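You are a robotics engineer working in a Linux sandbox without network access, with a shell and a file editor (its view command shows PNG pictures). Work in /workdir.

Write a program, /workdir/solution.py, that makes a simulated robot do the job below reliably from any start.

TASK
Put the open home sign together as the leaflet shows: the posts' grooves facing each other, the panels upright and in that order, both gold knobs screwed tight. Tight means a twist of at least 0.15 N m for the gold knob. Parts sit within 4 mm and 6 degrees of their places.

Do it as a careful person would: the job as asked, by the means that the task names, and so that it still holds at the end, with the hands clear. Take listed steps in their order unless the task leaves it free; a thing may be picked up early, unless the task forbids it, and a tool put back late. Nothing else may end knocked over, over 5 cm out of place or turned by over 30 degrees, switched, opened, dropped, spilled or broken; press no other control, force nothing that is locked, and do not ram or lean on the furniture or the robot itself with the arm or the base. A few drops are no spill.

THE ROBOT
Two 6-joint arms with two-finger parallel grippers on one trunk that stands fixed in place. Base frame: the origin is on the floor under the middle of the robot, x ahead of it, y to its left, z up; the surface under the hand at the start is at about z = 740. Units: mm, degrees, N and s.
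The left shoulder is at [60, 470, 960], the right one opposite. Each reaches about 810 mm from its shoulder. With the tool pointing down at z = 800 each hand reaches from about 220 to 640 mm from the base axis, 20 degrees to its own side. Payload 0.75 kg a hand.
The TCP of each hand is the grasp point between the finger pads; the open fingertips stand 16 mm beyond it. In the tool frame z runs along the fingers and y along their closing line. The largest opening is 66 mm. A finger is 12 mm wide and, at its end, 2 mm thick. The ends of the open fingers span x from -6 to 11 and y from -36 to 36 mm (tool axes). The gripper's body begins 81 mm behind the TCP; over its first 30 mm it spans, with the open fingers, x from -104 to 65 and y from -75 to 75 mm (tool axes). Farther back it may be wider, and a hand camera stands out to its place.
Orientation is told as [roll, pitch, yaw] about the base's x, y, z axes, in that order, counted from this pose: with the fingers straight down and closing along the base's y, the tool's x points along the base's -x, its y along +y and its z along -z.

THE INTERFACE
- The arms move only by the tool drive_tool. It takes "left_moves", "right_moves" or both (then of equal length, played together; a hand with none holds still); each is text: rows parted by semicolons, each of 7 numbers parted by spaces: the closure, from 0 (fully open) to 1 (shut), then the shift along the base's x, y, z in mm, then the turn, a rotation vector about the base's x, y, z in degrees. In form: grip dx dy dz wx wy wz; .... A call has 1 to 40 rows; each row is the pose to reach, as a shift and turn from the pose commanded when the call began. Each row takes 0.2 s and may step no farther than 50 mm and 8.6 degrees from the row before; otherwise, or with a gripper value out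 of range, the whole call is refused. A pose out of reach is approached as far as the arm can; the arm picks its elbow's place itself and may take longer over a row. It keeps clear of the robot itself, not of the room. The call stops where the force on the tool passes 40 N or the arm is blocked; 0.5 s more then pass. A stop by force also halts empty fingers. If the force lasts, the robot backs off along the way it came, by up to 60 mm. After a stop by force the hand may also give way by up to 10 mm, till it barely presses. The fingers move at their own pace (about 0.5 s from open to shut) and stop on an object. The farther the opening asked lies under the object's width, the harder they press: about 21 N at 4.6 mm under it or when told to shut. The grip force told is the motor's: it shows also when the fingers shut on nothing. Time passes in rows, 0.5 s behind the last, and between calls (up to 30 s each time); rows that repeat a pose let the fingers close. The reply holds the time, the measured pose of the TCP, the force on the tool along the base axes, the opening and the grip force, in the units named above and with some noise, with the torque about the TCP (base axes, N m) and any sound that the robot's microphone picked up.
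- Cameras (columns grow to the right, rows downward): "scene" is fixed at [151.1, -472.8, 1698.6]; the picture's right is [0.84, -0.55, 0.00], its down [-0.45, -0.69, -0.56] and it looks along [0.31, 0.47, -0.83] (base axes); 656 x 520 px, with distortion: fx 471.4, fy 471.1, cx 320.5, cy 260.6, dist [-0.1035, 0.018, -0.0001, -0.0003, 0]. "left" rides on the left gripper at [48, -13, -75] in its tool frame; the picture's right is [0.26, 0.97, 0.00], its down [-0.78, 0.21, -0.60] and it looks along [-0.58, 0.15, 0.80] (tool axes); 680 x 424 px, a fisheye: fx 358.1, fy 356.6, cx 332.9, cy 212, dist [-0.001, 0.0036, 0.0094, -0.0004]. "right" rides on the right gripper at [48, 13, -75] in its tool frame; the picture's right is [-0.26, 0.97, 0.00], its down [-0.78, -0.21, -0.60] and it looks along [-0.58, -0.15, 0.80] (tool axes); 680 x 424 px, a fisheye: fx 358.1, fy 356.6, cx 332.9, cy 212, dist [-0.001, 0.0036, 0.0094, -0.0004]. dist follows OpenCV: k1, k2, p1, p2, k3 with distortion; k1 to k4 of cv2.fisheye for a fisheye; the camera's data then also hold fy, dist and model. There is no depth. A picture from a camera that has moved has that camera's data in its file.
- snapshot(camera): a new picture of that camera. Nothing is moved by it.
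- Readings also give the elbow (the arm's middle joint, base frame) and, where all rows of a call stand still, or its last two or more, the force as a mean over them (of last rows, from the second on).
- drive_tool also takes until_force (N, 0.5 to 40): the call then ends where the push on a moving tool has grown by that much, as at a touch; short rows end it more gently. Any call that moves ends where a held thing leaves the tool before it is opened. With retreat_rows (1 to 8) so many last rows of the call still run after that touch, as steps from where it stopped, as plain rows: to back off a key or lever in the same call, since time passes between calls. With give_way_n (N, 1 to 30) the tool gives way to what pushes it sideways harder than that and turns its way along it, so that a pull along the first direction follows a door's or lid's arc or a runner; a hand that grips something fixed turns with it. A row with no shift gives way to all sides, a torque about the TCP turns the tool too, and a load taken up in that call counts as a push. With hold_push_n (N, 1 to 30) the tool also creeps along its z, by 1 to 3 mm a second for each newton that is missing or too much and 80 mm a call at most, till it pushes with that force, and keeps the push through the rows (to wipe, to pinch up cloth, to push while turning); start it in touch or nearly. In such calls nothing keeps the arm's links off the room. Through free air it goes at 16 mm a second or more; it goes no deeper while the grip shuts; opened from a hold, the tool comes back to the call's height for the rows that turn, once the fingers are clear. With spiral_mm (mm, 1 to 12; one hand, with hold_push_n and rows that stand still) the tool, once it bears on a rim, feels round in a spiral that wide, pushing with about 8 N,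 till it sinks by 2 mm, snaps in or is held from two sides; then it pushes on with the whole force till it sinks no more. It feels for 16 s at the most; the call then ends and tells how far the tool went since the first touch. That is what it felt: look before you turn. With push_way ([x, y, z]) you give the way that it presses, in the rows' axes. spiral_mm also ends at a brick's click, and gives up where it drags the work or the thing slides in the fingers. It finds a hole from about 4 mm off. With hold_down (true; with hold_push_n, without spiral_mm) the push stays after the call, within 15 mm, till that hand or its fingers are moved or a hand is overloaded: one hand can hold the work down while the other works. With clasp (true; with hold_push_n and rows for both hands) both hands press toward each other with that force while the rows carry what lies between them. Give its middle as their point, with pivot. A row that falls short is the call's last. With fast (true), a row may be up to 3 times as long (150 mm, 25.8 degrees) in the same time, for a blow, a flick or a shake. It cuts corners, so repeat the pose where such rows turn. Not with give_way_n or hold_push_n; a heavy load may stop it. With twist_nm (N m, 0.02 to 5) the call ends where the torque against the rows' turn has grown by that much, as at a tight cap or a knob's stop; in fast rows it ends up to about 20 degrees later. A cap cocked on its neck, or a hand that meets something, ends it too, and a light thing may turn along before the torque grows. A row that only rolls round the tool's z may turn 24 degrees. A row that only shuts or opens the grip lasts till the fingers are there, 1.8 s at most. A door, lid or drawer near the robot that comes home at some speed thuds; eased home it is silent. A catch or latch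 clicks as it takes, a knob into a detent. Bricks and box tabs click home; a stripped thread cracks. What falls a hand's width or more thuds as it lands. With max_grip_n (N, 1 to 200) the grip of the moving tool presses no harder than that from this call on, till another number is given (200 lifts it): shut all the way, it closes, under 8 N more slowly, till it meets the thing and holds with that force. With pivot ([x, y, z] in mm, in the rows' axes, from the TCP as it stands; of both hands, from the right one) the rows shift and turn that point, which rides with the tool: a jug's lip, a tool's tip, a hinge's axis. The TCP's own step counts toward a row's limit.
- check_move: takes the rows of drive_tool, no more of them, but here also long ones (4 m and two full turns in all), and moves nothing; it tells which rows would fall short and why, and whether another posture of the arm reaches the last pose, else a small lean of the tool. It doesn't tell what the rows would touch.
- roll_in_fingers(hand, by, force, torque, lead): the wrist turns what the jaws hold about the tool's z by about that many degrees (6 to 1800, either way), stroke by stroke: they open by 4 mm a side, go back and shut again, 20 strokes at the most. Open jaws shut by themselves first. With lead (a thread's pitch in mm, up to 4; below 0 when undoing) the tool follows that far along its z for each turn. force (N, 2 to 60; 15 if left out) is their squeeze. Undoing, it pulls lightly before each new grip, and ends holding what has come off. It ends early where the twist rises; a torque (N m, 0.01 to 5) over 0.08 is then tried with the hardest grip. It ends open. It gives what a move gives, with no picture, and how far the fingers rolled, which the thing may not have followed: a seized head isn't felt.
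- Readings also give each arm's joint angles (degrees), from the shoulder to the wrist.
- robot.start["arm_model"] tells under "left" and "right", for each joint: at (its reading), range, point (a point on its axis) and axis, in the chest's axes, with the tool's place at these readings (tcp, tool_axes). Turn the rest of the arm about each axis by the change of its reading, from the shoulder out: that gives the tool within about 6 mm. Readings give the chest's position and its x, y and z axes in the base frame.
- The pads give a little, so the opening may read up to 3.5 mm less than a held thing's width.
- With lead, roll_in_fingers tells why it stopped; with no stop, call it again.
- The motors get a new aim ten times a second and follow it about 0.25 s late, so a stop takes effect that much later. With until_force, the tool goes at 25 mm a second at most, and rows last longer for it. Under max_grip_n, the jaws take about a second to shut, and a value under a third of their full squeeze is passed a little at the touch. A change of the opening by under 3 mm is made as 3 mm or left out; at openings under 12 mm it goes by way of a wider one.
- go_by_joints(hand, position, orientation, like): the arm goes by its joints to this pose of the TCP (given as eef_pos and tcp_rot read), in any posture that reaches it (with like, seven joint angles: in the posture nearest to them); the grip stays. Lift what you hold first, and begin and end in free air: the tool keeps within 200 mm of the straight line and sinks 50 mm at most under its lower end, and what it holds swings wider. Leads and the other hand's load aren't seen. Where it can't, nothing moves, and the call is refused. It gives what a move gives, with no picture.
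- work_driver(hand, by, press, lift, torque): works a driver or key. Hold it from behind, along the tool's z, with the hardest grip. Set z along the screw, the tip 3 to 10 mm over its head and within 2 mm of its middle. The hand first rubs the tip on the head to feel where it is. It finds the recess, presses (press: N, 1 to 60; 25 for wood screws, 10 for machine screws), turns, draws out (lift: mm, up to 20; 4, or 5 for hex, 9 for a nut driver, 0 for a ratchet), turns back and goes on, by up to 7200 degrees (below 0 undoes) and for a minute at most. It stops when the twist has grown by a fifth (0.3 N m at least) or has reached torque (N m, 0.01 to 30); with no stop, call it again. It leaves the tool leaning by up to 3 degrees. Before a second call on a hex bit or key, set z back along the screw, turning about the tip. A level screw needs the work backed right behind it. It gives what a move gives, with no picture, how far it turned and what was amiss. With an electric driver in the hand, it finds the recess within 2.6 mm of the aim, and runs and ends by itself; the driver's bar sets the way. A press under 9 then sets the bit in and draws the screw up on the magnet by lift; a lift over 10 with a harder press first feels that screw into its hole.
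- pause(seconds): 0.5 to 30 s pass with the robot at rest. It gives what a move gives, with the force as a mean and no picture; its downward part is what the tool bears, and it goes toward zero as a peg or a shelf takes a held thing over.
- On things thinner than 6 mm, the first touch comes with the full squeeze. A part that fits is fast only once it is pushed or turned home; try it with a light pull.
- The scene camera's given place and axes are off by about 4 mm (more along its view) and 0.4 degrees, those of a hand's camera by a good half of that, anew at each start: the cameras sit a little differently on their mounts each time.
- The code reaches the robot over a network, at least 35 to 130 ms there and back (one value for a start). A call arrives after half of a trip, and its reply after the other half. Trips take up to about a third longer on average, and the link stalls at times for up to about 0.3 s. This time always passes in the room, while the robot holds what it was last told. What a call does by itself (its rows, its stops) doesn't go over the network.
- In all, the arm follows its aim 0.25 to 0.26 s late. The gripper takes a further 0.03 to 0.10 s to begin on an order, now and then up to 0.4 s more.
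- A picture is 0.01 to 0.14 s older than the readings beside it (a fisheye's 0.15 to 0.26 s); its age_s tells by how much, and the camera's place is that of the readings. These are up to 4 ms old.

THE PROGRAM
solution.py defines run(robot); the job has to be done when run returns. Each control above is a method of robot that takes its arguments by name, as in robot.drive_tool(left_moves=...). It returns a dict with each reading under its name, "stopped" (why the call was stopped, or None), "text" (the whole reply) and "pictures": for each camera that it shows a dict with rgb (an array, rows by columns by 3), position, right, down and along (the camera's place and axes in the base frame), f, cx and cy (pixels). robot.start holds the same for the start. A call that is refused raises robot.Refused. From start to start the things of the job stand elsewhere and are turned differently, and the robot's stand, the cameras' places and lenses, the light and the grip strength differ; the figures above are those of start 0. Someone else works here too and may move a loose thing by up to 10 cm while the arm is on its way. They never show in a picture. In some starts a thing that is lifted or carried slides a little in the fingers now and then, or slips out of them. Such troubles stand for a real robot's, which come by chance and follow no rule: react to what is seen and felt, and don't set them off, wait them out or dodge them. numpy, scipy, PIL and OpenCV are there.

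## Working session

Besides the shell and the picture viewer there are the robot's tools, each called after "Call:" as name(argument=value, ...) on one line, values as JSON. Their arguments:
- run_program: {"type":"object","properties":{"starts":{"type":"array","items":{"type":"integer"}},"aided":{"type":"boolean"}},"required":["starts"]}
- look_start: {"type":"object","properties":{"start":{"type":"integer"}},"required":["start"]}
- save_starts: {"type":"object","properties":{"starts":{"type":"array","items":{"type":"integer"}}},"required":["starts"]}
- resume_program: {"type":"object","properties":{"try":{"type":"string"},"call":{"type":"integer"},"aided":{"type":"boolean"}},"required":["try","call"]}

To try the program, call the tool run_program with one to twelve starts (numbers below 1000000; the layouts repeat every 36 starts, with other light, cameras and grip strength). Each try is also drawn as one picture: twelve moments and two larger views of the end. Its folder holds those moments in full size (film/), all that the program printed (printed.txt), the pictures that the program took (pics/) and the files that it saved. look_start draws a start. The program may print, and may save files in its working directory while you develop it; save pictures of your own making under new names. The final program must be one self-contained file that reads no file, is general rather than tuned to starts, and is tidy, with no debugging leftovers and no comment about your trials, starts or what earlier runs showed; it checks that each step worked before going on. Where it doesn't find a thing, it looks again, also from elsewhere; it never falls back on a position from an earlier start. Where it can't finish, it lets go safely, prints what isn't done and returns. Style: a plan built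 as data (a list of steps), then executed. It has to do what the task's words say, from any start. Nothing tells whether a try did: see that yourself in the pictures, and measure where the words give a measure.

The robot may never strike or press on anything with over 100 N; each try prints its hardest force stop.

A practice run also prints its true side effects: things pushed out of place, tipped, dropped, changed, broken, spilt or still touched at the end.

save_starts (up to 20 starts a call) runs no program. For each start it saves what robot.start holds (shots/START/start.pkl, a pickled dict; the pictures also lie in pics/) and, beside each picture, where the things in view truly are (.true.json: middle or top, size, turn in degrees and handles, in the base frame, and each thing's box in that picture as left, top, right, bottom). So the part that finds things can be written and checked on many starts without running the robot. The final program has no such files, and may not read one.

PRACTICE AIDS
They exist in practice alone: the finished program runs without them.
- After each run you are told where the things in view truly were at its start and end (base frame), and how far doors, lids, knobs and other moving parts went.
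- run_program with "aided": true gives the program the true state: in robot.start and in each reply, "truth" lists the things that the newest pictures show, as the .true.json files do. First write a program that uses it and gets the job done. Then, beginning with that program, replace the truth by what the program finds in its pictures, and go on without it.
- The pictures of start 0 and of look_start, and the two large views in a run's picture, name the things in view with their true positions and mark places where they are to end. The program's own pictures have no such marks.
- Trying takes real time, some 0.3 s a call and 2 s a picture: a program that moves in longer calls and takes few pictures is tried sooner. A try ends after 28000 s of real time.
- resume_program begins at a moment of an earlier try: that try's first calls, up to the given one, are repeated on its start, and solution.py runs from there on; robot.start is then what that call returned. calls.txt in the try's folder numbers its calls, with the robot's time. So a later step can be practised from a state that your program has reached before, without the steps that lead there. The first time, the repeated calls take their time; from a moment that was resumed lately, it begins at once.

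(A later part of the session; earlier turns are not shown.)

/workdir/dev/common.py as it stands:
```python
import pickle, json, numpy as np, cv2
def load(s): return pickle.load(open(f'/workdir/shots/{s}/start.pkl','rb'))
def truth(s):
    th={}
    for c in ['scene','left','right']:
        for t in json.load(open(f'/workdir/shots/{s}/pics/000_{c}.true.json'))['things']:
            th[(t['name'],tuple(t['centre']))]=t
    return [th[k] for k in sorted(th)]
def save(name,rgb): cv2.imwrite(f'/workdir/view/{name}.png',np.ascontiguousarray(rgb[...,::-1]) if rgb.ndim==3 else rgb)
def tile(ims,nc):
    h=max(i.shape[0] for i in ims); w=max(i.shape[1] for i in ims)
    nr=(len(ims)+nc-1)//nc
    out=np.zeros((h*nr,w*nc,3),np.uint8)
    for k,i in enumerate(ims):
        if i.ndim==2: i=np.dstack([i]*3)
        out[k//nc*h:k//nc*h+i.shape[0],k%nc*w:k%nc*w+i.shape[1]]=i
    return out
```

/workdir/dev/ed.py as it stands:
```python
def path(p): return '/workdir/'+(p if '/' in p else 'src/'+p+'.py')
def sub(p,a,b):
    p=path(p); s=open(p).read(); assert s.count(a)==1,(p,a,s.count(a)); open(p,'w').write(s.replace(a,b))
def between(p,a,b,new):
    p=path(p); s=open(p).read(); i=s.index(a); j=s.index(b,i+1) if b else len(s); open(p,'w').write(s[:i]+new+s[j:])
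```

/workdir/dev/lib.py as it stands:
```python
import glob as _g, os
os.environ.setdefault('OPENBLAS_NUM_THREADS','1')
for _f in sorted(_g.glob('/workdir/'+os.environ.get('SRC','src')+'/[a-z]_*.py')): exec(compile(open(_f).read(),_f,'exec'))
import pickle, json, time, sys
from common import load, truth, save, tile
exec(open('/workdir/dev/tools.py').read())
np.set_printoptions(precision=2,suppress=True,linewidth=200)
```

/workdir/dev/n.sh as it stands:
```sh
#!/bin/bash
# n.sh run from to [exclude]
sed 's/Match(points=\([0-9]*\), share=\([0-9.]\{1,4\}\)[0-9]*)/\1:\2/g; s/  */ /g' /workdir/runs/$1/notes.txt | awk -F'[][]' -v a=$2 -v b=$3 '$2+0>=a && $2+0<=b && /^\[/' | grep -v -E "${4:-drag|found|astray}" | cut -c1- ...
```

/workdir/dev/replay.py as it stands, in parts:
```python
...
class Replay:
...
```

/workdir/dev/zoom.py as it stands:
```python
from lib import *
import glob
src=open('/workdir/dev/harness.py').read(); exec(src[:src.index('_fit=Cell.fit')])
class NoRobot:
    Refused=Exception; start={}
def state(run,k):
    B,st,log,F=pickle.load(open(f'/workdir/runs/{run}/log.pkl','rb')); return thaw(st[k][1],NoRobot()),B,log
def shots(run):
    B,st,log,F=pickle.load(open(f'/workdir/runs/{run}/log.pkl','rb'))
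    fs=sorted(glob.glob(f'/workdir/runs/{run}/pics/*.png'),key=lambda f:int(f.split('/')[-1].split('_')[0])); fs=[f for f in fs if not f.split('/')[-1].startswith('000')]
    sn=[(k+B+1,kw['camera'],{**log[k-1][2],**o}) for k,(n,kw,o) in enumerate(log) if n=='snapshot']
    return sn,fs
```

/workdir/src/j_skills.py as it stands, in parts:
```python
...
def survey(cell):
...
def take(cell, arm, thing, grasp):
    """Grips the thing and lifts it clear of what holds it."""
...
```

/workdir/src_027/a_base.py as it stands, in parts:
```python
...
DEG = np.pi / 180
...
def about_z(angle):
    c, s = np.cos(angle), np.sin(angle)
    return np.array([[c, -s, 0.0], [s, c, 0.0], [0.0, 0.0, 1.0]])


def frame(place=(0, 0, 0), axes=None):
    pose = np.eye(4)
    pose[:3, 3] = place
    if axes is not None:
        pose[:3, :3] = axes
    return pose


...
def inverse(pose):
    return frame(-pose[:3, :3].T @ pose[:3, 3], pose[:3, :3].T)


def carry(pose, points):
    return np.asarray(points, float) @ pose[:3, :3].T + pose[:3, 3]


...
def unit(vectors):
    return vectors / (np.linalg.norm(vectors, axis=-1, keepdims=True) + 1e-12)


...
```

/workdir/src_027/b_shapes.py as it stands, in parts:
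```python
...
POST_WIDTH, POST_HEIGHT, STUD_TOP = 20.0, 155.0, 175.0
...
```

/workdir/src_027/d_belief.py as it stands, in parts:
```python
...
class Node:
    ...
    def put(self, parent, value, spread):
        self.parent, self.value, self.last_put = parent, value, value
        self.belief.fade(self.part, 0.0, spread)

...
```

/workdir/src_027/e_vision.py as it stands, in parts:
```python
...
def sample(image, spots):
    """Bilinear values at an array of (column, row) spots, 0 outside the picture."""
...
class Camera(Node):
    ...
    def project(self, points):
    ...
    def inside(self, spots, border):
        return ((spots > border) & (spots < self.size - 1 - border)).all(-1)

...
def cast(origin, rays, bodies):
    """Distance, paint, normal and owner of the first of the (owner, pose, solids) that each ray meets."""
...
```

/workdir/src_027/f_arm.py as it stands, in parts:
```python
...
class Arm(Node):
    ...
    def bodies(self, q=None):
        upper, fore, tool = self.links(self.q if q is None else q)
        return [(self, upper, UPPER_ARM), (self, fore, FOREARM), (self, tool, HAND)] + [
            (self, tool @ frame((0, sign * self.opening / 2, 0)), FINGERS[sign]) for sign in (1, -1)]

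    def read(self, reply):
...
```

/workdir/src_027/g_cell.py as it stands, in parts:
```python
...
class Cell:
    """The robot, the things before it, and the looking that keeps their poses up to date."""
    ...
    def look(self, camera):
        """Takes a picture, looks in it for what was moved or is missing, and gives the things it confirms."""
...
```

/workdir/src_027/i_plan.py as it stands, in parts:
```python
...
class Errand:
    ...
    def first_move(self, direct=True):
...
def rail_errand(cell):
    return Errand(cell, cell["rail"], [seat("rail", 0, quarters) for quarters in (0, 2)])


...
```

Call:
run_program(starts=[24,25,26,27,28,29,30,31,32,33,34,35], aided=true)

```text
start 24: the program ran to its end; ended at 841 s after 412 calls; force stops 0; side effects: none; picture: runs/027_start24/film.png
truly, at the start (base frame, mm): black sign foot middle [417.0, -191.0, 752.0], turned -13.0 degrees; white grooved post middle [390.0, 51.0, 833.0], turned -112.0 degrees; white grooved post middle [465.0, 22.0, 833.0], turned -112.0 degrees; white times panel middle [484.0, -438.0, 764.0], turned -68.0 degrees; blue sale panel middle [595.0, -393.0, 782.0], turned -68.0 degrees; red open home panel middle [539.0, -415.0, 766.0], turned -68.0 degrees; white top rail middle [462.0, 307.0, 746.0], turned 8.0 degrees; gold knob middle [566.0, -18.0, 754.0], turned -172.0 degrees; gold knob middle [603.0, -190.0, 754.0], turned -75.0 degrees; post block middle [428.0, 36.0, 754.0], turned -112.0 degrees; panel stand middle [539.0, -415.0, 749.0], turned -68.0 degrees
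truly, at the end (base frame, mm): black sign foot middle [417.0, -191.0, 752.0], turned -13.0 degrees; white grooved post middle [319.0, -168.0, 834.0], turned -13.0 degrees; white grooved post middle [514.0, -214.0, 833.0], turned 167.0 degrees; white times panel middle [417.0, -191.0, 780.0], turned -13.0 degrees; blue sale panel middle [417.0, -191.0, 830.0], turned -13.0 degrees; red open home panel middle [416.0, -190.0, 882.0], turned -13.0 degrees; white top rail middle [462.0, 307.0, 746.0], turned 8.0 degrees; gold knob middle [372.0, -391.0, 754.0], turned -173.0 degrees; gold knob middle [401.0, -332.0, 754.0], turned -73.0 degrees
GAVE UP at 10 | caught 1 moved 0 calls 412 tows 0 trouble 5 bug 0

start 25: the program ran to its end; ended at 373 s after 158 calls; force stops 0; side effects: none; picture: runs/027_start25/film.png
truly, at the start (base frame, mm): black sign foot middle [607.0, 57.0, 752.0], turned 173.0 degrees; white grooved post middle [512.0, 176.0, 833.0], turned -87.0 degrees; white grooved post middle [592.0, 180.0, 833.0], turned -87.0 degrees; white times panel middle [471.0, -236.0, 764.0], turned -64.0 degrees; blue sale panel middle [579.0, -184.0, 782.0], turned -64.0 degrees; red open home panel middle [525.0, -210.0, 766.0], turned -64.0 degrees; white top rail middle [604.0, 281.0, 746.0], turned -15.0 degrees; gold knob middle [510.0, -56.0, 754.0], turned -29.0 degrees; gold knob middle [409.0, 59.0, 754.0], turned 121.0 degrees; post block middle [552.0, 178.0, 754.0], turned -87.0 degrees; panel stand middle [525.0, -210.0, 749.0], turned -64.0 degrees
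truly, at the end (base frame, mm): black sign foot middle [492.0, 50.0, 752.0], turned 178.0 degrees; white grooved post middle [512.0, 176.0, 833.0], turned -87.0 degrees; white grooved post middle [592.0, 180.0, 833.0], turned -87.0 degrees; white times panel middle [471.0, -236.0, 764.0], turned -64.0 degrees; blue sale panel middle [579.0, -184.0, 782.0], turned -64.0 degrees; red open home panel middle [525.0, -210.0, 766.0], turned -64.0 degrees; white top rail middle [604.0, 281.0, 746.0], turned -15.0 degrees; gold knob middle [578.0, -390.0, 754.0], turned -23.0 degrees; gold knob middle [401.0, 326.0, 754.0], turned 115.0 degrees
GAVE UP at 2 | caught 0 moved 0 calls 158 tows 2 trouble 5 bug 0

start 26: the program ran to its end; ended at 2115 s after 1187 calls; force stops 0; side effects: none; picture: runs/027_start26/film.png
truly, at the start (base frame, mm): black sign foot middle [456.0, -62.0, 752.0], turned -17.0 degrees; white grooved post middle [380.0, 120.0, 833.0], turned -80.0 degrees; white grooved post middle [459.0, 134.0, 833.0], turned -80.0 degrees; white times panel middle [352.0, -343.0, 764.0], turned -121.0 degrees; blue sale panel middle [454.0, -406.0, 782.0], turned -121.0 degrees; red open home panel middle [403.0, -374.0, 766.0], turned -121.0 degrees; white top rail middle [443.0, 317.0, 746.0], turned -14.0 degrees; gold knob middle [332.0, -222.0, 754.0], turned 117.0 degrees; gold knob middle [565.0, -280.0, 754.0], turned -146.0 degrees; post block middle [420.0, 127.0, 754.0], turned -80.0 degrees; panel stand middle [403.0, -374.0, 749.0], turned -121.0 degrees
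truly, at the end (base frame, mm): black sign foot middle [418.0, -96.0, 752.0], turned -36.0 degrees; white grooved post middle [500.0, -154.0, 833.0], turned -126.0 degrees; white grooved post middle [337.0, -38.0, 833.0], turned -35.0 degrees; white times panel middle [292.0, -401.0, 742.0], turned -69.0 degrees; blue sale panel middle [457.0, -406.0, 782.0], turned -122.0 degrees; red open home panel middle [406.0, -374.0, 766.0], turned -122.0 degrees; white top rail middle [443.0, 317.0, 746.0], turned -14.0 degrees; gold knob middle [332.0, -222.0, 754.0], turned 117.0 degrees; gold knob middle [565.0, -280.0, 754.0], turned -146.0 degrees
GAVE UP at 7 | caught 40 moved 0 calls 1187 tows 1 trouble 5 bug 0

start 27: the program ran to its end; ended at 1631 s after 703 calls; force stops 0; side effects: none; picture: runs/027_start27/film.png
truly, at the start (base frame, mm): black sign foot middle [491.0, -42.0, 752.0], turned -152.0 degrees; white grooved post middle [403.0, 175.0, 833.0], turned -90.0 degrees; white grooved post middle [483.0, 174.0, 833.0], turned -90.0 degrees; white times panel middle [388.0, -320.0, 764.0], turned -79.0 degrees; blue sale panel middle [506.0, -297.0, 782.0], turned -79.0 degrees; red open home panel middle [447.0, -309.0, 766.0], turned -79.0 degrees; white top rail middle [428.0, 356.0, 746.0], turned -166.0 degrees; gold knob middle [632.0, 163.0, 754.0], turned -29.0 degrees; gold knob middle [300.0, -223.0, 754.0], turned 70.0 degrees; post block middle [443.0, 174.0, 754.0], turned -90.0 degrees; panel stand middle [447.0, -309.0, 749.0], turned -79.0 degrees
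truly, at the end (base frame, mm): black sign foot middle [357.0, -43.0, 752.0], turned -120.0 degrees; white grooved post middle [307.0, -129.0, 833.0], turned 58.0 degrees; white grooved post middle [408.0, 43.0, 833.0], turned -123.0 degrees; white times panel middle [357.0, -43.0, 780.0], turned 60.0 degrees; blue sale panel middle [357.0, -43.0, 830.0], turned 60.0 degrees; red open home panel middle [357.0, -43.0, 882.0], turned 60.0 degrees; white top rail middle [357.0, -43.0, 907.0], turned -120.0 degrees; gold knob middle [408.0, 43.0, 927.0], turned 109.0 degrees; gold knob middle [307.0, -129.0, 927.0], turned -145.0 degrees
ALL DONE | caught 0 moved 0 calls 703 tows 2 trouble 0 bug 0

start 28: the program ran to its end; ended at 1756 s after 770 calls; force stops 0; side effects: none; picture: runs/027_start28/film.png
truly, at the start (base frame, mm): black sign foot middle [458.0, 22.0, 752.0], turned -179.0 degrees; white grooved post middle [497.0, 342.0, 833.0], turned -93.0 degrees; white grooved post middle [577.0, 338.0, 833.0], turned -93.0 degrees; white times panel middle [365.0, -218.0, 764.0], turned -76.0 degrees; blue sale panel middle [481.0, -189.0, 782.0], turned -76.0 degrees; red open home panel middle [423.0, -204.0, 766.0], turned -76.0 degrees; white top rail middle [550.0, 218.0, 746.0], turned 166.0 degrees; gold knob middle [607.0, -104.0, 754.0], turned -124.0 degrees; gold knob middle [282.0, 13.0, 754.0], turned -154.0 degrees; panel stand middle [423.0, -204.0, 749.0], turned -76.0 degrees; post block middle [537.0, 340.0, 754.0], turned -93.0 degrees
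truly, at the end (base frame, mm): black sign foot middle [323.0, 63.0, 752.0], turned 94.0 degrees; white grooved post middle [330.0, -36.0, 833.0], turned 92.0 degrees; white grooved post middle [316.0, 163.0, 833.0], turned -87.0 degrees; white times panel middle [323.0, 63.0, 780.0], turned -86.0 degrees; blue sale panel middle [323.0, 63.0, 830.0], turned -86.0 degrees; red open home panel middle [323.0, 63.0, 882.0], turned -86.0 degrees; white top rail middle [322.0, 63.0, 907.0], turned -86.0 degrees; gold knob middle [329.0, -36.0, 927.0], turned 86.0 degrees; gold knob middle [316.0, 163.0, 927.0], turned -48.0 degrees
ALL DONE | caught 0 moved 0 calls 770 tows 4 trouble 0 bug 0

start 29: the program ran to its end; ended at 1674 s after 716 calls; force stops 0; side effects: none; picture: runs/027_start29/film.png
truly, at the start (base frame, mm): black sign foot middle [503.0, 20.0, 752.0], turned 160.0 degrees; white grooved post middle [479.0, 327.0, 833.0], turned -112.0 degrees; white grooved post middle [553.0, 297.0, 833.0], turned -112.0 degrees; white times panel middle [449.0, -246.0, 764.0], turned -74.0 degrees; blue sale panel middle [564.0, -213.0, 782.0], turned -74.0 degrees; red open home panel middle [507.0, -229.0, 766.0], turned -74.0 degrees; white top rail middle [433.0, 517.0, 746.0], turned 149.0 degrees; gold knob middle [455.0, 215.0, 754.0], turned 114.0 degrees; gold knob middle [296.0, 111.0, 754.0], turned -17.0 degrees; post block middle [516.0, 312.0, 754.0], turned -112.0 degrees; panel stand middle [507.0, -229.0, 749.0], turned -74.0 degrees
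truly, at the end (base frame, mm): black sign foot middle [341.0, 2.0, 752.0], turned 104.0 degrees; white grooved post middle [317.0, 99.0, 833.0], turned -79.0 degrees; white grooved post middle [365.0, -95.0, 833.0], turned 102.0 degrees; white times panel middle [341.0, 2.0, 780.0], turned -76.0 degrees; blue sale panel middle [341.0, 2.0, 830.0], turned -76.0 degrees; red open home panel middle [341.0, 2.0, 882.0], turned -76.0 degrees; white top rail middle [341.0, 2.0, 907.0], turned 104.0 degrees; gold knob middle [318.0, 99.0, 927.0], turned -163.0 degrees; gold knob middle [365.0, -95.0, 927.0], turned 76.0 degrees
ALL DONE | caught 0 moved 0 calls 716 tows 3 trouble 1 bug 0

start 30: the program ran to its end; ended at 1800 s after 803 calls; force stops 0; side effects: none; picture: runs/027_start30/film.png
truly, at the start (base frame, mm): black sign foot middle [461.0, -59.0, 752.0], turned 141.0 degrees; white grooved post middle [447.0, 166.0, 833.0], turned -75.0 degrees; white grooved post middle [525.0, 186.0, 833.0], turned -75.0 degrees; white times panel middle [426.0, -366.0, 764.0], turned -104.0 degrees; blue sale panel middle [543.0, -395.0, 782.0], turned -104.0 degrees; red open home panel middle [484.0, -381.0, 766.0], turned -104.0 degrees; white top rail middle [515.0, 378.0, 746.0], turned 126.0 degrees; gold knob middle [322.0, 105.0, 754.0], turned 37.0 degrees; gold knob middle [266.0, 56.0, 754.0], turned 150.0 degrees; post block middle [486.0, 176.0, 754.0], turned -75.0 degrees; panel stand middle [484.0, -381.0, 749.0], turned -104.0 degrees
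truly, at the end (base frame, mm): black sign foot middle [374.0, -73.0, 752.0], turned 122.0 degrees; white grooved post middle [321.0, 13.0, 833.0], turned -58.0 degrees; white grooved post middle [427.0, -157.0, 833.0], turned 120.0 degrees; white times panel middle [374.0, -73.0, 780.0], turned -58.0 degrees; blue sale panel middle [374.0, -73.0, 830.0], turned -58.0 degrees; red open home panel middle [374.0, -73.0, 882.0], turned -58.0 degrees; white top rail middle [374.0, -73.0, 907.0], turned 122.0 degrees; gold knob middle [321.0, 13.0, 927.0], turned 157.0 degrees; gold knob middle [427.0, -157.0, 927.0], turned -26.0 degrees
ALL DONE | caught 0 moved 0 calls 803 tows 2 trouble 0 bug 0

start 31: the program ran to its end; ended at 1798 s after 768 calls; force stops 0; side effects: none; picture: runs/027_start31/film.png
truly, at the start (base frame, mm): black sign foot middle [391.0, 66.0, 752.0], turned -178.0 degrees; white grooved post middle [385.0, 193.0, 833.0], turned -56.0 degrees; white grooved post middle [451.0, 238.0, 833.0], turned -56.0 degrees; white times panel middle [324.0, -219.0, 764.0], turned -79.0 degrees; blue sale panel middle [442.0, -195.0, 782.0], turned -79.0 degrees; red open home panel middle [383.0, -207.0, 766.0], turned -79.0 degrees; white top rail middle [473.0, 439.0, 746.0], turned -10.0 degrees; gold knob middle [510.0, -120.0, 754.0], turned -159.0 degrees; gold knob middle [431.0, -21.0, 754.0], turned 156.0 degrees; panel stand middle [383.0, -207.0, 749.0], turned -79.0 degrees; post block middle [418.0, 215.0, 754.0], turned -56.0 degrees; sign leaflet middle [664.0, -21.0, 873.0], turned -89.0 degrees
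truly, at the end (base frame, mm): black sign foot middle [341.0, 47.0, 752.0], turned -169.0 degrees; white grooved post middle [439.0, 65.0, 833.0], turned -172.0 degrees; white grooved post middle [243.0, 29.0, 834.0], turned 8.0 degrees; white times panel middle [341.0, 47.0, 780.0], turned 11.0 degrees; blue sale panel middle [340.0, 47.0, 830.0], turned 11.0 degrees; red open home panel middle [341.0, 47.0, 882.0], turned 11.0 degrees; white top rail middle [341.0, 47.0, 907.0], turned -169.0 degrees; gold knob middle [243.0, 29.0, 927.0], turned -172.0 degrees; gold knob middle [439.0, 65.0, 927.0], turned -81.0 degrees
ALL DONE | caught 0 moved 1 calls 768 tows 2 trouble 0 bug 0

start 32: the program ran to its end; ended at 1570 s after 689 calls; force stops 0; side effects: none; picture: runs/027_start32/film.png
truly, at the start (base frame, mm): black sign foot middle [447.0, -85.0, 752.0], turned 85.0 degrees; white grooved post middle [327.0, 134.0, 833.0], turned -78.0 degrees; white grooved post middle [405.0, 151.0, 833.0], turned -78.0 degrees; white times panel middle [420.0, -341.0, 764.0], turned -98.0 degrees; blue sale panel middle [539.0, -357.0, 782.0], turned -98.0 degrees; red open home panel middle [480.0, -349.0, 766.0], turned -98.0 degrees; white top rail middle [436.0, 311.0, 746.0], turned 13.0 degrees; gold knob middle [336.0, -156.0, 754.0], turned 111.0 degrees; gold knob middle [548.0, -82.0, 754.0], turned 159.0 degrees; post block middle [366.0, 143.0, 754.0], turned -78.0 degrees; panel stand middle [480.0, -349.0, 749.0], turned -98.0 degrees
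truly, at the end (base frame, mm): black sign foot middle [363.0, -76.0, 752.0], turned 115.0 degrees; white grooved post middle [405.0, -167.0, 834.0], turned 113.0 degrees; white grooved post middle [322.0, 15.0, 833.0], turned -68.0 degrees; white times panel middle [363.0, -76.0, 780.0], turned -65.0 degrees; blue sale panel middle [363.0, -76.0, 830.0], turned -65.0 degrees; red open home panel middle [363.0, -76.0, 882.0], turned -65.0 degrees; white top rail middle [363.0, -76.0, 907.0], turned -65.0 degrees; gold knob middle [321.0, 15.0, 927.0], turned -81.0 degrees; gold knob middle [404.0, -167.0, 927.0], turned -72.0 degrees
ALL DONE | caught 0 moved 1 calls 689 tows 1 trouble 0 bug 0

start 33: the program ran to its end; ended at 1597 s after 699 calls; force stops 0; side effects: none; picture: runs/027_start33/film.png
truly, at the start (base frame, mm): black sign foot middle [384.0, -17.0, 752.0], turned 69.0 degrees; white grooved post middle [516.0, 190.0, 833.0], turned -80.0 degrees; white grooved post middle [594.0, 205.0, 833.0], turned -80.0 degrees; white times panel middle [371.0, -398.0, 764.0], turned -61.0 degrees; blue sale panel middle [477.0, -340.0, 782.0], turned -61.0 degrees; red open home panel middle [424.0, -369.0, 766.0], turned -61.0 degrees; white top rail middle [385.0, 396.0, 746.0], turned 142.0 degrees; gold knob middle [582.0, 18.0, 754.0], turned -159.0 degrees; gold knob middle [526.0, -170.0, 754.0], turned 122.0 degrees; panel stand middle [424.0, -369.0, 749.0], turned -61.0 degrees; post block middle [555.0, 198.0, 754.0], turned -80.0 degrees
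truly, at the end (base frame, mm): black sign foot middle [344.0, 51.0, 752.0], turned 86.0 degrees; white grooved post middle [337.0, -48.0, 834.0], turned 84.0 degrees; white grooved post middle [350.0, 151.0, 834.0], turned -96.0 degrees; white times panel middle [344.0, 51.0, 780.0], turned 86.0 degrees; blue sale panel middle [344.0, 51.0, 830.0], turned 87.0 degrees; red open home panel middle [344.0, 51.0, 882.0], turned 87.0 degrees; white top rail middle [344.0, 51.0, 907.0], turned 87.0 degrees; gold knob middle [349.0, 151.0, 927.0], turned -70.0 degrees; gold knob middle [337.0, -48.0, 927.0], turned -94.0 degrees
ALL DONE | caught 0 moved 0 calls 699 tows 1 trouble 0 bug 0

start 34: the program ran to its end; ended at 1860 s after 833 calls; force stops 0; side effects: none; picture: runs/027_start34/film.png
truly, at the start (base frame, mm): black sign foot middle [458.0, -104.0, 752.0], turned -113.0 degrees; white grooved post middle [345.0, 137.0, 833.0], turned -80.0 degrees; white grooved post middle [424.0, 151.0, 833.0], turned -80.0 degrees; white times panel middle [399.0, -415.0, 764.0], turned -79.0 degrees; blue sale panel middle [517.0, -392.0, 782.0], turned -79.0 degrees; red open home panel middle [458.0, -404.0, 766.0], turned -79.0 degrees; white top rail middle [397.0, 316.0, 746.0], turned -31.0 degrees; gold knob middle [635.0, 62.0, 754.0], turned 179.0 degrees; gold knob middle [594.0, -104.0, 754.0], turned 12.0 degrees; post block middle [384.0, 144.0, 754.0], turned -80.0 degrees; panel stand middle [458.0, -404.0, 749.0], turned -79.0 degrees
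truly, at the end (base frame, mm): black sign foot middle [367.0, -108.0, 752.0], turned -89.0 degrees; white grooved post middle [369.0, -208.0, 833.0], turned 89.0 degrees; white grooved post middle [366.0, -8.0, 833.0], turned -90.0 degrees; white times panel middle [367.0, -108.0, 780.0], turned -89.0 degrees; blue sale panel middle [367.0, -109.0, 830.0], turned -89.0 degrees; red open home panel middle [367.0, -108.0, 882.0], turned -89.0 degrees; white top rail middle [367.0, -109.0, 907.0], turned 91.0 degrees; gold knob middle [366.0, -8.0, 927.0], turned -20.0 degrees; gold knob middle [369.0, -208.0, 927.0], turned -43.0 degrees
ALL DONE | caught 0 moved 0 calls 833 tows 2 trouble 1 bug 0

start 35: the program ran to its end; ended at 1822 s after 806 calls; force stops 0; side effects: none; picture: runs/027_start35/film.png
truly, at the start (base frame, mm): black sign foot middle [392.0, 117.0, 752.0], turned -80.0 degrees; white grooved post middle [441.0, 320.0, 833.0], turned -88.0 degrees; white grooved post middle [521.0, 323.0, 833.0], turned -88.0 degrees; white times panel middle [284.0, -203.0, 764.0], turned -98.0 degrees; blue sale panel middle [403.0, -220.0, 782.0], turned -98.0 degrees; red open home panel middle [343.0, -211.0, 766.0], turned -98.0 degrees; white top rail middle [382.0, 455.0, 746.0], turned 13.0 degrees; gold knob middle [519.0, 111.0, 754.0], turned 100.0 degrees; gold knob middle [570.0, 209.0, 754.0], turned 171.0 degrees; post block middle [481.0, 322.0, 754.0], turned -88.0 degrees; panel stand middle [343.0, -211.0, 749.0], turned -98.0 degrees; sign leaflet middle [728.0, 171.0, 873.0], turned -96.0 degrees
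truly, at the end (base frame, mm): black sign foot middle [331.0, 89.0, 752.0], turned -101.0 degrees; white grooved post middle [350.0, 188.0, 834.0], turned -102.0 degrees; white grooved post middle [310.0, -9.0, 834.0], turned 78.0 degrees; white times panel middle [331.0, 89.0, 780.0], turned 79.0 degrees; blue sale panel middle [330.0, 90.0, 830.0], turned 79.0 degrees; red open home panel middle [330.0, 90.0, 882.0], turned 79.0 degrees; white top rail middle [328.0, 90.0, 907.0], turned -101.0 degrees; gold knob middle [348.0, 188.0, 928.0], turned -164.0 degrees
ALL DONE | caught 2 moved 0 calls 806 tows 1 trouble 0 bug 0
```

```bash
cd /workdir; for s in 24 25 29 34; do echo == $s; grep -E "TROUBLE|FORGET|CAUGHT|plan|sited|towed" runs/027_start$s/notes.txt | sed 's/  */ /g' | cut -c1-150; done; echo == 26; bash dev/n.sh 027_start26 0 270 "drag|found|astray|view|err"
```

```text
== 24
[40] sited 13.12 11.73
[284] CAUGHT blue panel
[388] TROUBLE no grasp brings the rail to its place
[394] TROUBLE no grasp brings the rail to its place
[398] TROUBLE no grasp brings the rail to its place
[402] TROUBLE no grasp brings the rail to its place
[406] TROUBLE no grasp brings the rail to its place
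== 25
[37] TROUBLE there is no way to get the foot within reach
[43] plan inf 43.31 [('left', -1, 132), ('right', -1, 144), ('left', 1, 72), ('right', -1, 24), ('left', 1, 120), ('right', -1, 24)]
[70] plan inf 41.95 [('left', -1, 132), ('right', -1, 144), ('left', 1, 72), ('right', -1, 24), ('left', 1, 120), ('right', -1, 24)]
[98] plan inf 40.34 [('left', -1, 132), ('right', -1, 144), ('left', 1, 72), ('right', -1, 36), ('left', 1, 84), ('right', -1, 24), ('left', 1, 48)]
[123] towed [607.7 60.7 -6.8] [492.5 43.7 1.3] [499.3 42.8 740. ] 2.46
[123] TROUBLE there is no way to get the foot within reach
[129] TROUBLE there is no way to get the foot within reach
[133] TROUBLE there is no way to get the foot within reach
[137] plan inf 44.38 [('left', -1, 24), ('left', 1, 36), ('left', -1, 108), ('left', 1, 24), ('right', -1, 60), ('left', 1, 48), ('left', 1, 48), ('ri
[153] towed [499.6 42. 2.4] [487.7 54.6 -2.3] [491.7 53.3 740. ] -1.37
[153] TROUBLE there is no way to get the foot within reach
== 29
[37] plan inf 11.70 [('left', -1, 168), ('left', 1, 84), ('right', 1, 144)]
[49] TROUBLE the fingers didn't close on the first knob
[57] plan inf 9.83 [('left', -1, 168), ('left', 1, 84), ('right', 1, 144)]
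[83] plan inf 7.62 [('left', -1, 168), ('left', 1, 84), ('right', 1, 144)]
[109] towed [502.2 14.7 -20.3] [402.3 132.1 -38.8] [402.9 129.6 740. ] -36.66
[109] plan inf 6.27 [('left', 1, 84), ('right', 1, 132)]
[130] towed [402.9 129.6 -36.7] [367.6 93.2 -55.8] [362.9 85.9 740. ] -57.86
[130] plan inf 4.67 [('right', 1, 120)]
[153] towed [362.9 85.9 -57.9] [336.7 -4.6 -78.8] [339.2 -2.3 740. ] -76.19
[153] sited 2.22 4.28
== 34
[37] plan inf 11.91 [('right', 1, 72), ('right', -1, 144)]
[57] towed [ 456.8 -101.5 -113.6] [ 423.3 -164.9 -115.2] [ 429.7 -160.5 740. ] -113.33
[57] plan inf 11.39 [('right', -1, 132), ('right', 1, 36)]
[82] towed [ 429.7 -160.5 -113.3] [ 362.7 -102.4 -85.6] [ 364.9 -106.3 740. ] -89.11
[82] sited 8.77 10.62
[727] TROUBLE the fingers didn't close on the first knob
== 26
[0] STEP 0 find the parts
[9] jolted second post 34:0.67 34:0.97 [-0.9 -0.1 -0. 0.7 -1.7 0.7]
[39] stas -2.5,-1.2,0.5/-0 | blob -3.1,-0.1,0.1/0 | foof -3.1,0.0,-0.1/-0 | rair -2.9,0.9,0.0/-0 | firk -2.8,-1.5,0.4/0 | seck -1.9,-0.5,0.5/0 | firp -2.7,-0.2,0.8/0 | se
[39] cpu 21 t 109
[39] STEP 1 find the posts' grooves
[39] groove first post [4.71238898038469]
[39] groove second post [0.0]
[39] cpu 0 t 109
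[39] STEP 2 set the foot within reach
[39] plan inf 10.27 [('right', 1, 84)]
[46] seated [0.2 1.2 0.8]
[58] towed [452.9 -62. -17.4] [407.7 -92.9 -35.7] [415.6 -96.9 739.9] -35.43
[58] sited 6.71 9.24
[58] cpu 10 t 147
[58] STEP 3 lay the rail and the knobs ready
[58] cpu 1 t 147
[58] STEP 4 stand the first post in the foot
[58] move first post 3.19 right arm True tilt 40.00 [ 0. 0.7 130.6] [ 497.1 -154.9 745.9]
[66] gripped first post 19.40 1.53
[83] aimed [[-0. 0.3 0.7]] [ 0. -0. 0.]
[85] stuck -8.17 [ 2. 0.6 4.7 0.6 -0.5 -0.5]
[89] aimed [[-0.8 -0.6 0.1]] [-1. -1. 0.]
[96] sunk [[ 0.3 -0.3 0.3]]
[104] placed first post True 3.52 [-0. -0.1 3.5 0.1 0.5 0.9] []
[107] placed first post True 0.72 [ 0.5 -0.1 0.7 -0.2 -0.1 -0.2] []
[107] cpu 6 t 247
[107] STEP 5 stand the second post in the foot
[107] move second post 0.12 left arm True tilt 10.00 [ -6.1 0. 128. ] [333.7 -38.2 745.7]
[118] gripped second post 19.40 0.29
[134] aimed [[ 0.1 0.3 -1.5]] [ 0. -0. 0.]
[141] sunk [[-0.2 -0.3 -1.5]]
[149] placed second post True 1.12 [-0. -0.2 1.1 0.2 0.2 0.5] []
[149] cpu 6 t 342
[149] STEP 6 lay ready what the posts were in the way of
[149] cpu 1 t 342
[149] STEP 7 slide in the white panel
[149] move white panel 0.47 right arm True tilt 20.00 [-14.3 0. 31.3] [415.3 -96.5 763.8]
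[164] gripped white panel 4.00 1.73
[186] aimed [[ 0.4 -0.1 0.2] [ 0.3 -0.4 0.1]] [ 0. -0. 0.]
[191] sunk [[ 0.1 -0.9 -1.1] [ 0.6 -0.2 -1.2]]
[194] shifted [[ 0.1 0.5 1.2] [-0.1 0.2 0.8]]
[199] sunk [[ 0.9 1.1 7.8] [ 2. -0.1 -6.7]]
[199] CAUGHT white panel
[215] aimed [[ 0.4 -0.3 -1.2] [ 0.5 -0.1 -1.3]] [-0. -0. 0.]
[220] sunk [[-0.2 0.6 1.7] [-0.3 0.4 0.6]]
[221] shifted [[ 0.2 0. -0.6] [ 0.2 -0.1 -0.9]]
[226] sunk [[ 0.6 0.9 7.6] [ 1.8 -0.2 -7.4]]
[226] CAUGHT white panel
[246] aimed [[ 0.3 0.7 -0.3] [ 0.2 0.5 -0. ]] [0.1 0.7 0. ]
[251] sunk [[ 2.9 1.5 7.4] [ 2. 1.1 -4.6]]
[251] CAUGHT white panel
[266] aimed [[ 0.5 -0.7 2. ] [ 0.4 -0.7 1.5]] [ 0.4 -0.6 0. ]
```

View /workdir/runs/027_start26/film.png

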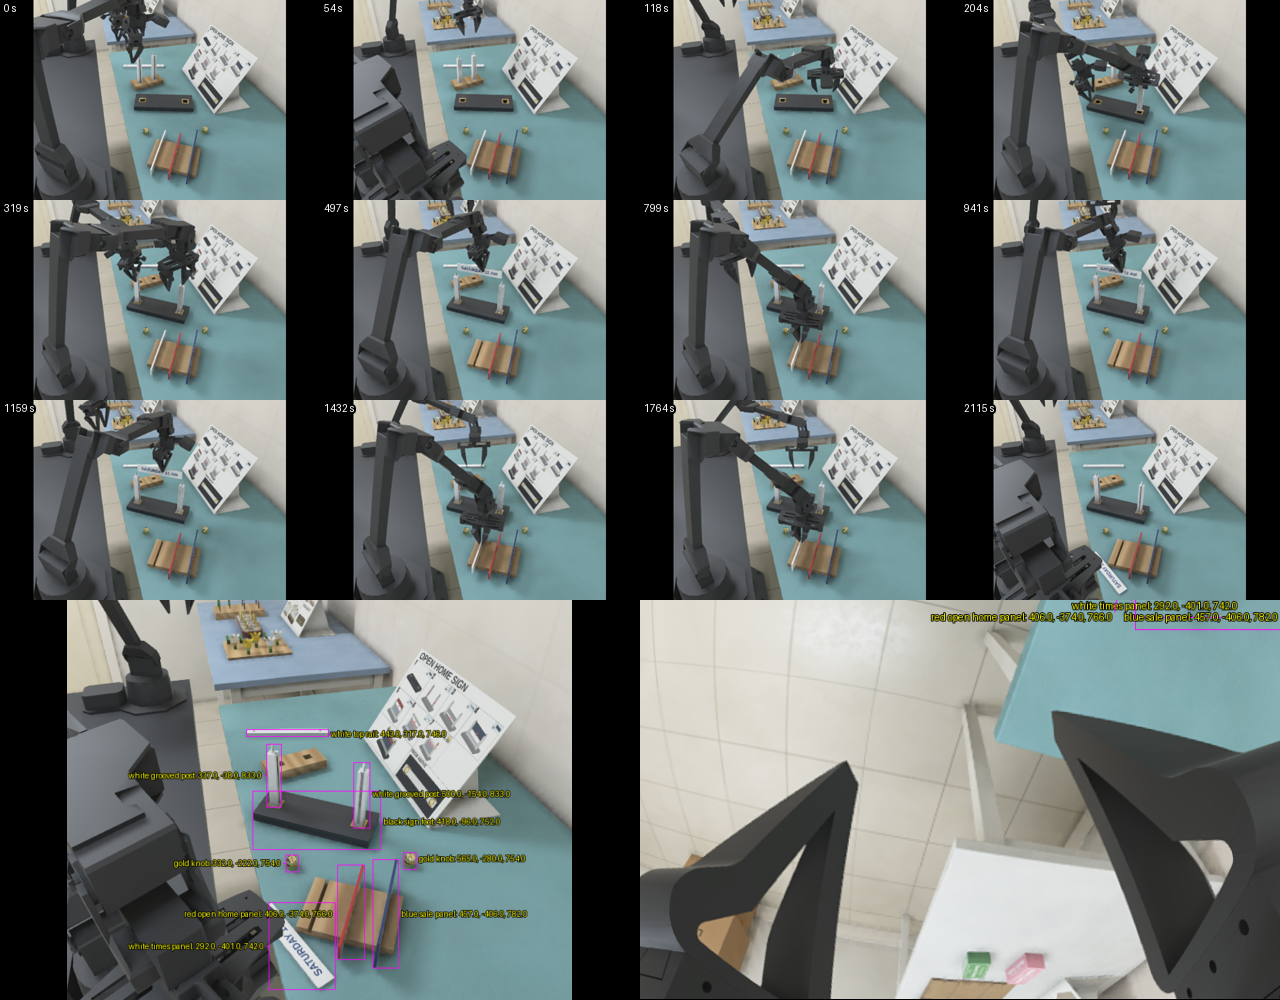

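```bash
cd /workdir/dev; cat replay.py; cat t31.py | head -60; grep -h groove ../runs/02[4-7]*/notes.txt | grep -v STEP | awk '{print $NF}' | sort | uniq -c; ls ../runs/027_start26/pics | head -30
```

```text
# replay a run's logged replies against the current code, as long as the calls agree
from zoom import *
class Diverged(Exception): pass
class Replay:
    Refused=ZeroDivisionError
    def __init__(s,run):
        s.B,s.st,s.log,_=pickle.load(open(f'/workdir/runs/{run}/log.pkl','rb')); s.k=0
        s.sn,s.fs=shots(run); s.start=pickle.loads(s.st[min(k for k in s.st if k!='end')][1])['start']
        for c,p in s.start['pictures'].items(): p['rgb']=np.zeros(p['rgb'],np.uint8)
    def __getattr__(s,n):
        def f(**kw):
            m,kw0,o=s.log[s.k]; s.k+=1
            if m!=n or kw0.get('camera')!=kw.get('camera'): raise Diverged((s.k,m,n))
            if n=='snapshot':
                o={**o,'pictures':{c:{**p,'rgb':cv2.imread(s.fs[[x[0] for x in s.sn].index(s.k+s.B)])[...,::-1].copy()} for c,p in o['pictures'].items()}}
            return o
        return f
from replay import *
import lib
# feed the logged pictures taken after each panel's release to the new check
for s in map(int,sys.argv[1:]):
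    run='023_start%d'%s; B,st,log,F=pickle.load(open(f'/workdir/runs/{run}/log.pkl','rb')); sn,fs=shots(run); out=[]
    for k,name in ((7,'white panel'),(8,'blue panel'),(9,'red panel')):
        cell,_,_=state(run,k); n=st[k][0]; j=[x[0] for x in sn].index(n); cam=cell.arms[sn[j][1]].camera
        posts=standing_posts(cell); cell[name].jolt(.6)
        for p in posts: p.put(cell['foot'],seat('post',np.sign(p.value[0,3])),SEATED); p.loosen(spread(0.2,(0,1.5,0)))
        seen,_=cell.fit(Picture(cam,cv2.imread(fs[j])[...,::-1].copy()),cell.outlined())
        tr=[t['centre'] for t in log[n-1][2]['truth'] if 'grooved' in t['name']]
        out.append('%.1f (true mid %.1f) %d'%(splay(posts),size(np.subtract(*tr))-200 if len(tr)==2 else np.nan,sum(p in seen for p in posts)))
    print(s,out,flush=True)
     31 [0.0]
      1 [4.71238898038469]
000_left.json
000_left.png
000_right.json
000_right.png
000_scene.json
000_scene.png
006_scene.json
006_scene.png
013_left.json
013_left.png
017_left.json
017_left.png
021_left.json
021_left.png
026_left.json
026_left.png
030_left.json
030_left.png
036_right.json
036_right.png
040_right.json
040_right.png
045_right.json
045_right.png
049_right.json
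049_right.png
053_right.json
053_right.png
057_right.json
057_right.png
```

```bash
cd /workdir/dev; cat lib.py zoom.py; cat > t32.py <<'EOF'
from replay import *
import lib
run=sys.argv[1]
def rf(cell,picture,post):
    camera, stripes = picture.camera, [[(POST_WIDTH / 2, y, z) for z in range(40, 150, 5)] for y in (-6.7, -1.5, 0, 1.5, 6.7)]
    for f in range(4):
        face=f*np.pi/2
        points = carry(post.pose @ frame(axes=about_z(face)), stripes)
        spots, distance = camera.project(points), np.linalg.norm(points - camera.place, axis=2)
        depth = cast(camera.place, unit(points - camera.place).reshape(-1, 3), cell.bodies())[0].reshape(distance.shape)
        clear = ((np.abs(depth - distance) < 1) & camera.inside(spots, 5)).all(0)
        wide=np.linalg.norm(spots[0] - spots[-1], axis=1)
        clear &= wide > 8
        if clear.sum() >= 6:
            light = np.log(sample(picture.contrast, spots[:, clear])[..., 0] + 1)
            shade = np.median(light[[0, -1]].min(0) - light[1:-1], 1).max()
            print(R.k,camera.name,post,f,'n',clear.sum(),'w %.1f shade %.2f'%(wide[clear].mean(),shade),np.median(light,1).round(2).tolist(),spots[2,clear].mean(0).round())
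G=lib.G if hasattr(lib,'G') else None
Cell.look.__globals__['read_faces']=rf
R=Replay(run); cell=Cell(R)
try: survey(cell)
except Diverged as e: print('div',e)
EOF
python t32.py 027_start26 2>&1 | sed 's/\([0-9]\.[0-9][0-9]\)[0-9]*/\1/g'
```

```text
import glob as _g, os
os.environ.setdefault('OPENBLAS_NUM_THREADS','1')
for _f in sorted(_g.glob('/workdir/'+os.environ.get('SRC','src')+'/[a-z]_*.py')): exec(compile(open(_f).read(),_f,'exec'))
import pickle, json, time, sys
from common import load, truth, save, tile
exec(open('/workdir/dev/tools.py').read())
np.set_printoptions(precision=2,suppress=True,linewidth=200)
from lib import *
import glob
src=open('/workdir/dev/harness.py').read(); exec(src[:src.index('_fit=Cell.fit')])
class NoRobot:
    Refused=Exception; start={}
def state(run,k):
    B,st,log,F=pickle.load(open(f'/workdir/runs/{run}/log.pkl','rb')); return thaw(st[k][1],NoRobot()),B,log
def shots(run):
    B,st,log,F=pickle.load(open(f'/workdir/runs/{run}/log.pkl','rb'))
    fs=sorted(glob.glob(f'/workdir/runs/{run}/pics/*.png'),key=lambda f:int(f.split('/')[-1].split('_')[0])); fs=[f for f in fs if not f.split('/')[-1].startswith('000')]
    sn=[(k+B+1,kw['camera'],{**log[k-1][2],**o}) for k,(n,kw,o) in enumerate(log) if n=='snapshot']
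    return sn,fs
9 left first post 2 n 21 w 10.8 shade 0.00 [5.15, 5.15, 5.15, 5.15, 5.15] [157. 378.]
9 left second post 2 n 17 w 10.8 shade 0.00 [5.13, 5.13, 5.13, 5.13, 5.13] [221. 387.]
12 left first post 1 n 22 w 18.1 shade -0.02 [5.0, 5.01, 5.01, 5.01, 5.01] [223. 299.]
12 left first post 2 n 22 w 17.6 shade -0.01 [5.09, 5.09, 5.09, 5.09, 5.09] [206. 289.]
12 left second post 2 n 22 w 19.3 shade -0.01 [5.11, 5.11, 5.11, 5.11, 5.11] [313. 263.]
12 left second post 3 n 22 w 18.6 shade -0.04 [5.0, 5.01, 5.01, 5.03, 5.01] [303. 280.]
15 left second post 1 n 22 w 18.6 shade -0.02 [4.98, 4.98, 5.0, 5.0, 4.98] [237. 151.]
19 left first post 1 n 22 w 16.2 shade -0.01 [4.98, 4.98, 4.98, 4.98, 4.98] [373. 109.]
19 left first post 2 n 22 w 16.2 shade -0.00 [5.21, 5.21, 5.21, 5.21, 5.21] [385. 122.]
19 left second post 2 n 22 w 17.6 shade 0.01 [5.15, 5.13, 5.15, 5.15, 5.15] [283. 114.]
22 left first post 0 n 18 w 8.8 shade 0.00 [5.13, 5.07, 5.07, 5.07, 5.09] [266. 254.]
22 left first post 3 n 22 w 15.3 shade -0.01 [5.19, 5.19, 5.19, 5.21, 5.21] [278. 261.]
33 right first post 0 n 22 w 12.6 shade 0.99 [5.19, 4.51, 4.17, 4.36, 5.17] [441. 293.]
33 right second post 0 n 22 w 13.0 shade 0.90 [5.17, 4.46, 4.26, 4.5, 5.17] [365. 307.]
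```

```bash
cd /workdir/dev; python - <<'EOF'
s=open('t32.py').read()
s=s.replace("print(R.k,camera.name,post,f,'n',clear.sum(),'w %.1f shade %.2f'%(wide[clear].mean(),shade),np.median(light,1).round(2).tolist(),spots[2,clear].mean(0).round())",
"e=carry(inverse(post.pose @ frame(axes=about_z(face))),camera.place); print(f, '%.0f %.0f %.1f %.2f'%(abs(np.arctan2(e[1],e[0]-10))/DEG,np.arctan2(e[2]-95,np.hypot(e[0],e[1]))/DEG,wide[clear].mean(),shade),run[-2:])")
open('t33.py','w').write(s)
EOF
(for s in 24 25 26 27 28 29; do python t33.py 027_start$s; done > /tmp/g1.txt 2>&1 &  for s in 30 31 32 33 34 35; do python t33.py 027_start$s; done > /tmp/g2.txt 2>&1; wait); cat /tmp/g1.txt /tmp/g2.txt | grep '^0' | sort -k2 -n | awk '{printf "%s/%s/%s:%s  ",$2,$3,$4,$5}'; echo; cat /tmp/g1.txt /tmp/g2.txt | grep -v '^0' | sort -k5 -n | tail -5;  cat /tmp/g1.txt /tmp/g2.txt | wc -l
```

```text
3/12/9.1:0.94  3/7/14.6:1.00  3/9/13.0:0.90  5/12/8.7:0.62  5/15/15.6:1.06  5/6/14.6:0.80  5/8/11.1:0.47  6/12/9.0:0.85  8/9/8.8:0.74  9/6/14.3:0.81  11/9/12.6:0.99  13/12/8.3:0.57  15/7/10.4:0.43  16/45/32.6:0.87  16/9/8.3:0.72  17/7/13.5:1.13  18/14/10.1:0.53  19/14/8.4:0.66  19/15/14.1:1.22  20/10/8.3:0.50  20/68/20.0:0.49  23/11/9.6:0.84  24/77/19.8:0.36  25/35/15.1:0.60  27/10/12.3:0.64  27/15/13.3:0.76  28/14/8.9:0.47  29/62/17.2:0.45  31/10/8.3:0.62  35/11/9.0:0.50  35/66/19.3:0.57  38/9/9.8:0.55  39/13/10.4:0.82  40/31/12.1:0.64  42/77/18.8:0.21  47/65/16.8:0.43  53/15/11.3:0.71  53/54/14.7:0.70  56/34/18.2:0.96  57/68/18.5:0.54  61/42/14.4:0.74  64/18/10.2:0.56  65/53/13.3:0.33  68/34/17.9:0.89  68/65/17.0:0.28  72/64/15.9:0.20  73/13/10.4:0.54  73/54/14.1:0.24  76/42/16.2:0.34  82/34/8.8:0.00  
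3 37 33 13.4 -0.00 25
3 4 20 18.4 -0.00 33
3 42 68 19.0 0.00 29
3 50 65 16.9 -0.00 27
2 0 77 17.6 0.01 26
172
```

```bash
cd /workdir/dev; cat > e14.py <<'EOF'
from ed import *
between('h_find','''


def read_faces''',None,'''
def read_faces(cell, picture, post):
    """Of the faces that may have the post's groove, drops those that look plain, or keeps the one with its shadow."""
    camera = picture.camera
    stripes = [[(POST_WIDTH / 2, y, z) for z in range(40, 150, 5)] for y in (-6.7, -1.5, 0, 1.5, 6.7)]
    for face in post.faces:
        pose = post.pose @ frame(axes=about_z(face))
        ahead, aside, _ = carry(inverse(pose), camera.place)
        if len(post.faces) == 1 or abs(aside) > 2 * (ahead - POST_WIDTH / 2):
            continue
        points = carry(pose, stripes)
        spots, distance = camera.project(points), np.linalg.norm(points - camera.place, axis=2)
        depth = cast(camera.place, unit(points - camera.place).reshape(-1, 3), cell.bodies())[0]
        clear = ((np.abs(depth.reshape(distance.shape) - distance) < 1) & camera.inside(spots, 5)).all(0)
        clear &= np.linalg.norm(spots[0] - spots[-1], axis=1) > 8
        if clear.sum() >= 6:
            light = np.log(sample(picture.contrast, spots[:, clear])[..., 0] + 1)
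            shade = np.median(light[[0, -1]].min(0) - light[1:-1], 1).max()
            post.faces = [face] if shade > 0.2 else [other for other in post.faces if other != face or shade > 0.05]
''')
EOF
python e14.py; bash n.sh 027_start24 0 420 "drag|found|astray|view|err|aimed|sunk|shifted|jolted|cpu"; cat > t34.py <<'EOF'
from zoom import *
for k in (3,4,6,10):
    cell,B,log=state('027_start24',k)
    e=rail_errand(cell)
    print(k,'direct',e.direct,'relayed',e.relayed,'take',e.take.min(1),'put',e.put.min((0,2)),'stops',len(e.stops),'via',e.via.min((0,2)) if len(e.stops) else None)
    print('  ',[(np.flatnonzero(np.isfinite(e.take[a])).size,np.isfinite(e.put.min(0)[a]).sum()) for a in (0,1)], cell['rail'].place, cell['foot'].place)
    try: m=e.first_move(); print(m.cost,m.arm,m.final,m.goal[:3,3],m.grasp[:3,3],np.arccos(-m.grasp[2,2])/DEG)
    except Trouble as t: print(t)
EOF
python t34.py
```

```text
[0] STEP 0 find the parts
[40] leal -5.0,5.8,-1.0/2 | stas 1.5,1.9,0.6/0 | foof -0.9,1.7,-0.1/-0 | rair -3.3,3.5,0.1/1 | firk 0.0,2.9,0.5/0 | seck -1.6,2.6,0.5/0 | firp -1.7,2.4,0.6/1 | secp -1.9,
[40] STEP 1 find the posts' grooves
[40] groove first post [0.0]
[40] groove second post [0.0]
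[40] STEP 2 set the foot within reach
[40] sited 13.12 11.73
[40] STEP 3 lay the rail and the knobs ready
[40] move first knob 2.39 right arm False tilt 15.00 [ 3. 0. 19.8] [ 400. -330. 740.]
[48] gripped first knob 22.60 1.71
[64] move second knob 3.88 right arm False tilt 30.00 [ 0.4 0.7 20.9] [ 370. -390. 740.]
[72] gripped second knob 23.70 1.04
[89] STEP 4 stand the first post in the foot
[89] move first post 0.41 right arm True tilt 20.00 [ 7.1 0. 126.9] [ 318. -166.8 745.9]
[98] gripped first post 19.00 0.84
[124] placed first post True 0.92 [-0.1 0.1 0.9 -0.4 -0.3 0. ] []
[124] STEP 5 stand the second post in the foot
[124] move second post 0.83 right arm True tilt 20.00 [ 7.1 0. 126.9] [ 512.8 -212.1 745.7]
[134] gripped second post 19.00 2.04
[168] placed second post True 1.41 [-0.3 -0.1 1.4 -0.1 -0. 0.1] []
[168] STEP 6 lay ready what the posts were in the way of
[168] STEP 7 slide in the white panel
[168] move white panel 0.47 right arm True tilt 20.00 [-14.3 0. 31.3] [ 415.9 -189.6 763.8]
[182] gripped white panel 3.80 1.24
[230] placed white panel True 0.60 [-0. 0.1 0.6 -0.2 -0.1 -0. ] 0.63
[230] STEP 8 slide in the blue panel
[230] move blue panel 0.00 right arm True tilt 0.00 [ 5. 0. 66.] [ 415.3 -189.3 795.8]
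[245] gripped blue panel 3.80 0.56
[284] CAUGHT blue panel
[333] placed blue panel True 0.82 [-0. -0.8 0. -0.2 -0.1 0.5] 2.29
[333] STEP 9 slide in the red panel
[333] move red panel 0.00 right arm True tilt 0.00 [ 5. 0. 34.] [ 415.2 -189.4 863.8]
[343] gripped red panel 3.80 0.68
[388] placed red panel True 0.29 [-0. 0.3 0.2 -0.1 0. -0.1] 5.08
[388] STEP 10 lay the rail on the posts
[388] TROUBLE no grasp brings the rail to its place
[394] TROUBLE no grasp brings the rail to its place
[398] TROUBLE no grasp brings the rail to its place
[402] TROUBLE no grasp brings the rail to its place
[406] TROUBLE no grasp brings the rail to its place
3 direct inf relayed inf take [ 0. inf] put [inf  0.] stops 608 via [inf  4.]
   [(111, np.int64(0)), (0, np.int64(112))] [458.7 310.5 740. ] [ 416.1 -189.3  739.9]
no grasp brings the rail to its place
4 direct inf relayed inf take [ 0. inf] put [inf  0.] stops 638 via [inf  4.]
   [(111, np.int64(0)), (0, np.int64(112))] [458.5 310.4 740.1] [ 415.4 -189.4  739.8]
no grasp brings the rail to its place
6 direct inf relayed inf take [ 0. inf] put [inf  0.] stops 636 via [inf  4.]
   [(111, np.int64(0)), (0, np.int64(112))] [458.3 310.5 740. ] [ 415.8 -189.6  739.8]
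no grasp brings the rail to its place
10 direct inf relayed inf take [ 0. inf] put [inf  0.] stops 636 via [inf  4.]
   [(111, np.int64(0)), (0, np.int64(112))] [458.1 310.8 740.1] [ 415.4 -189.3  739.8]
no grasp brings the rail to its place
```

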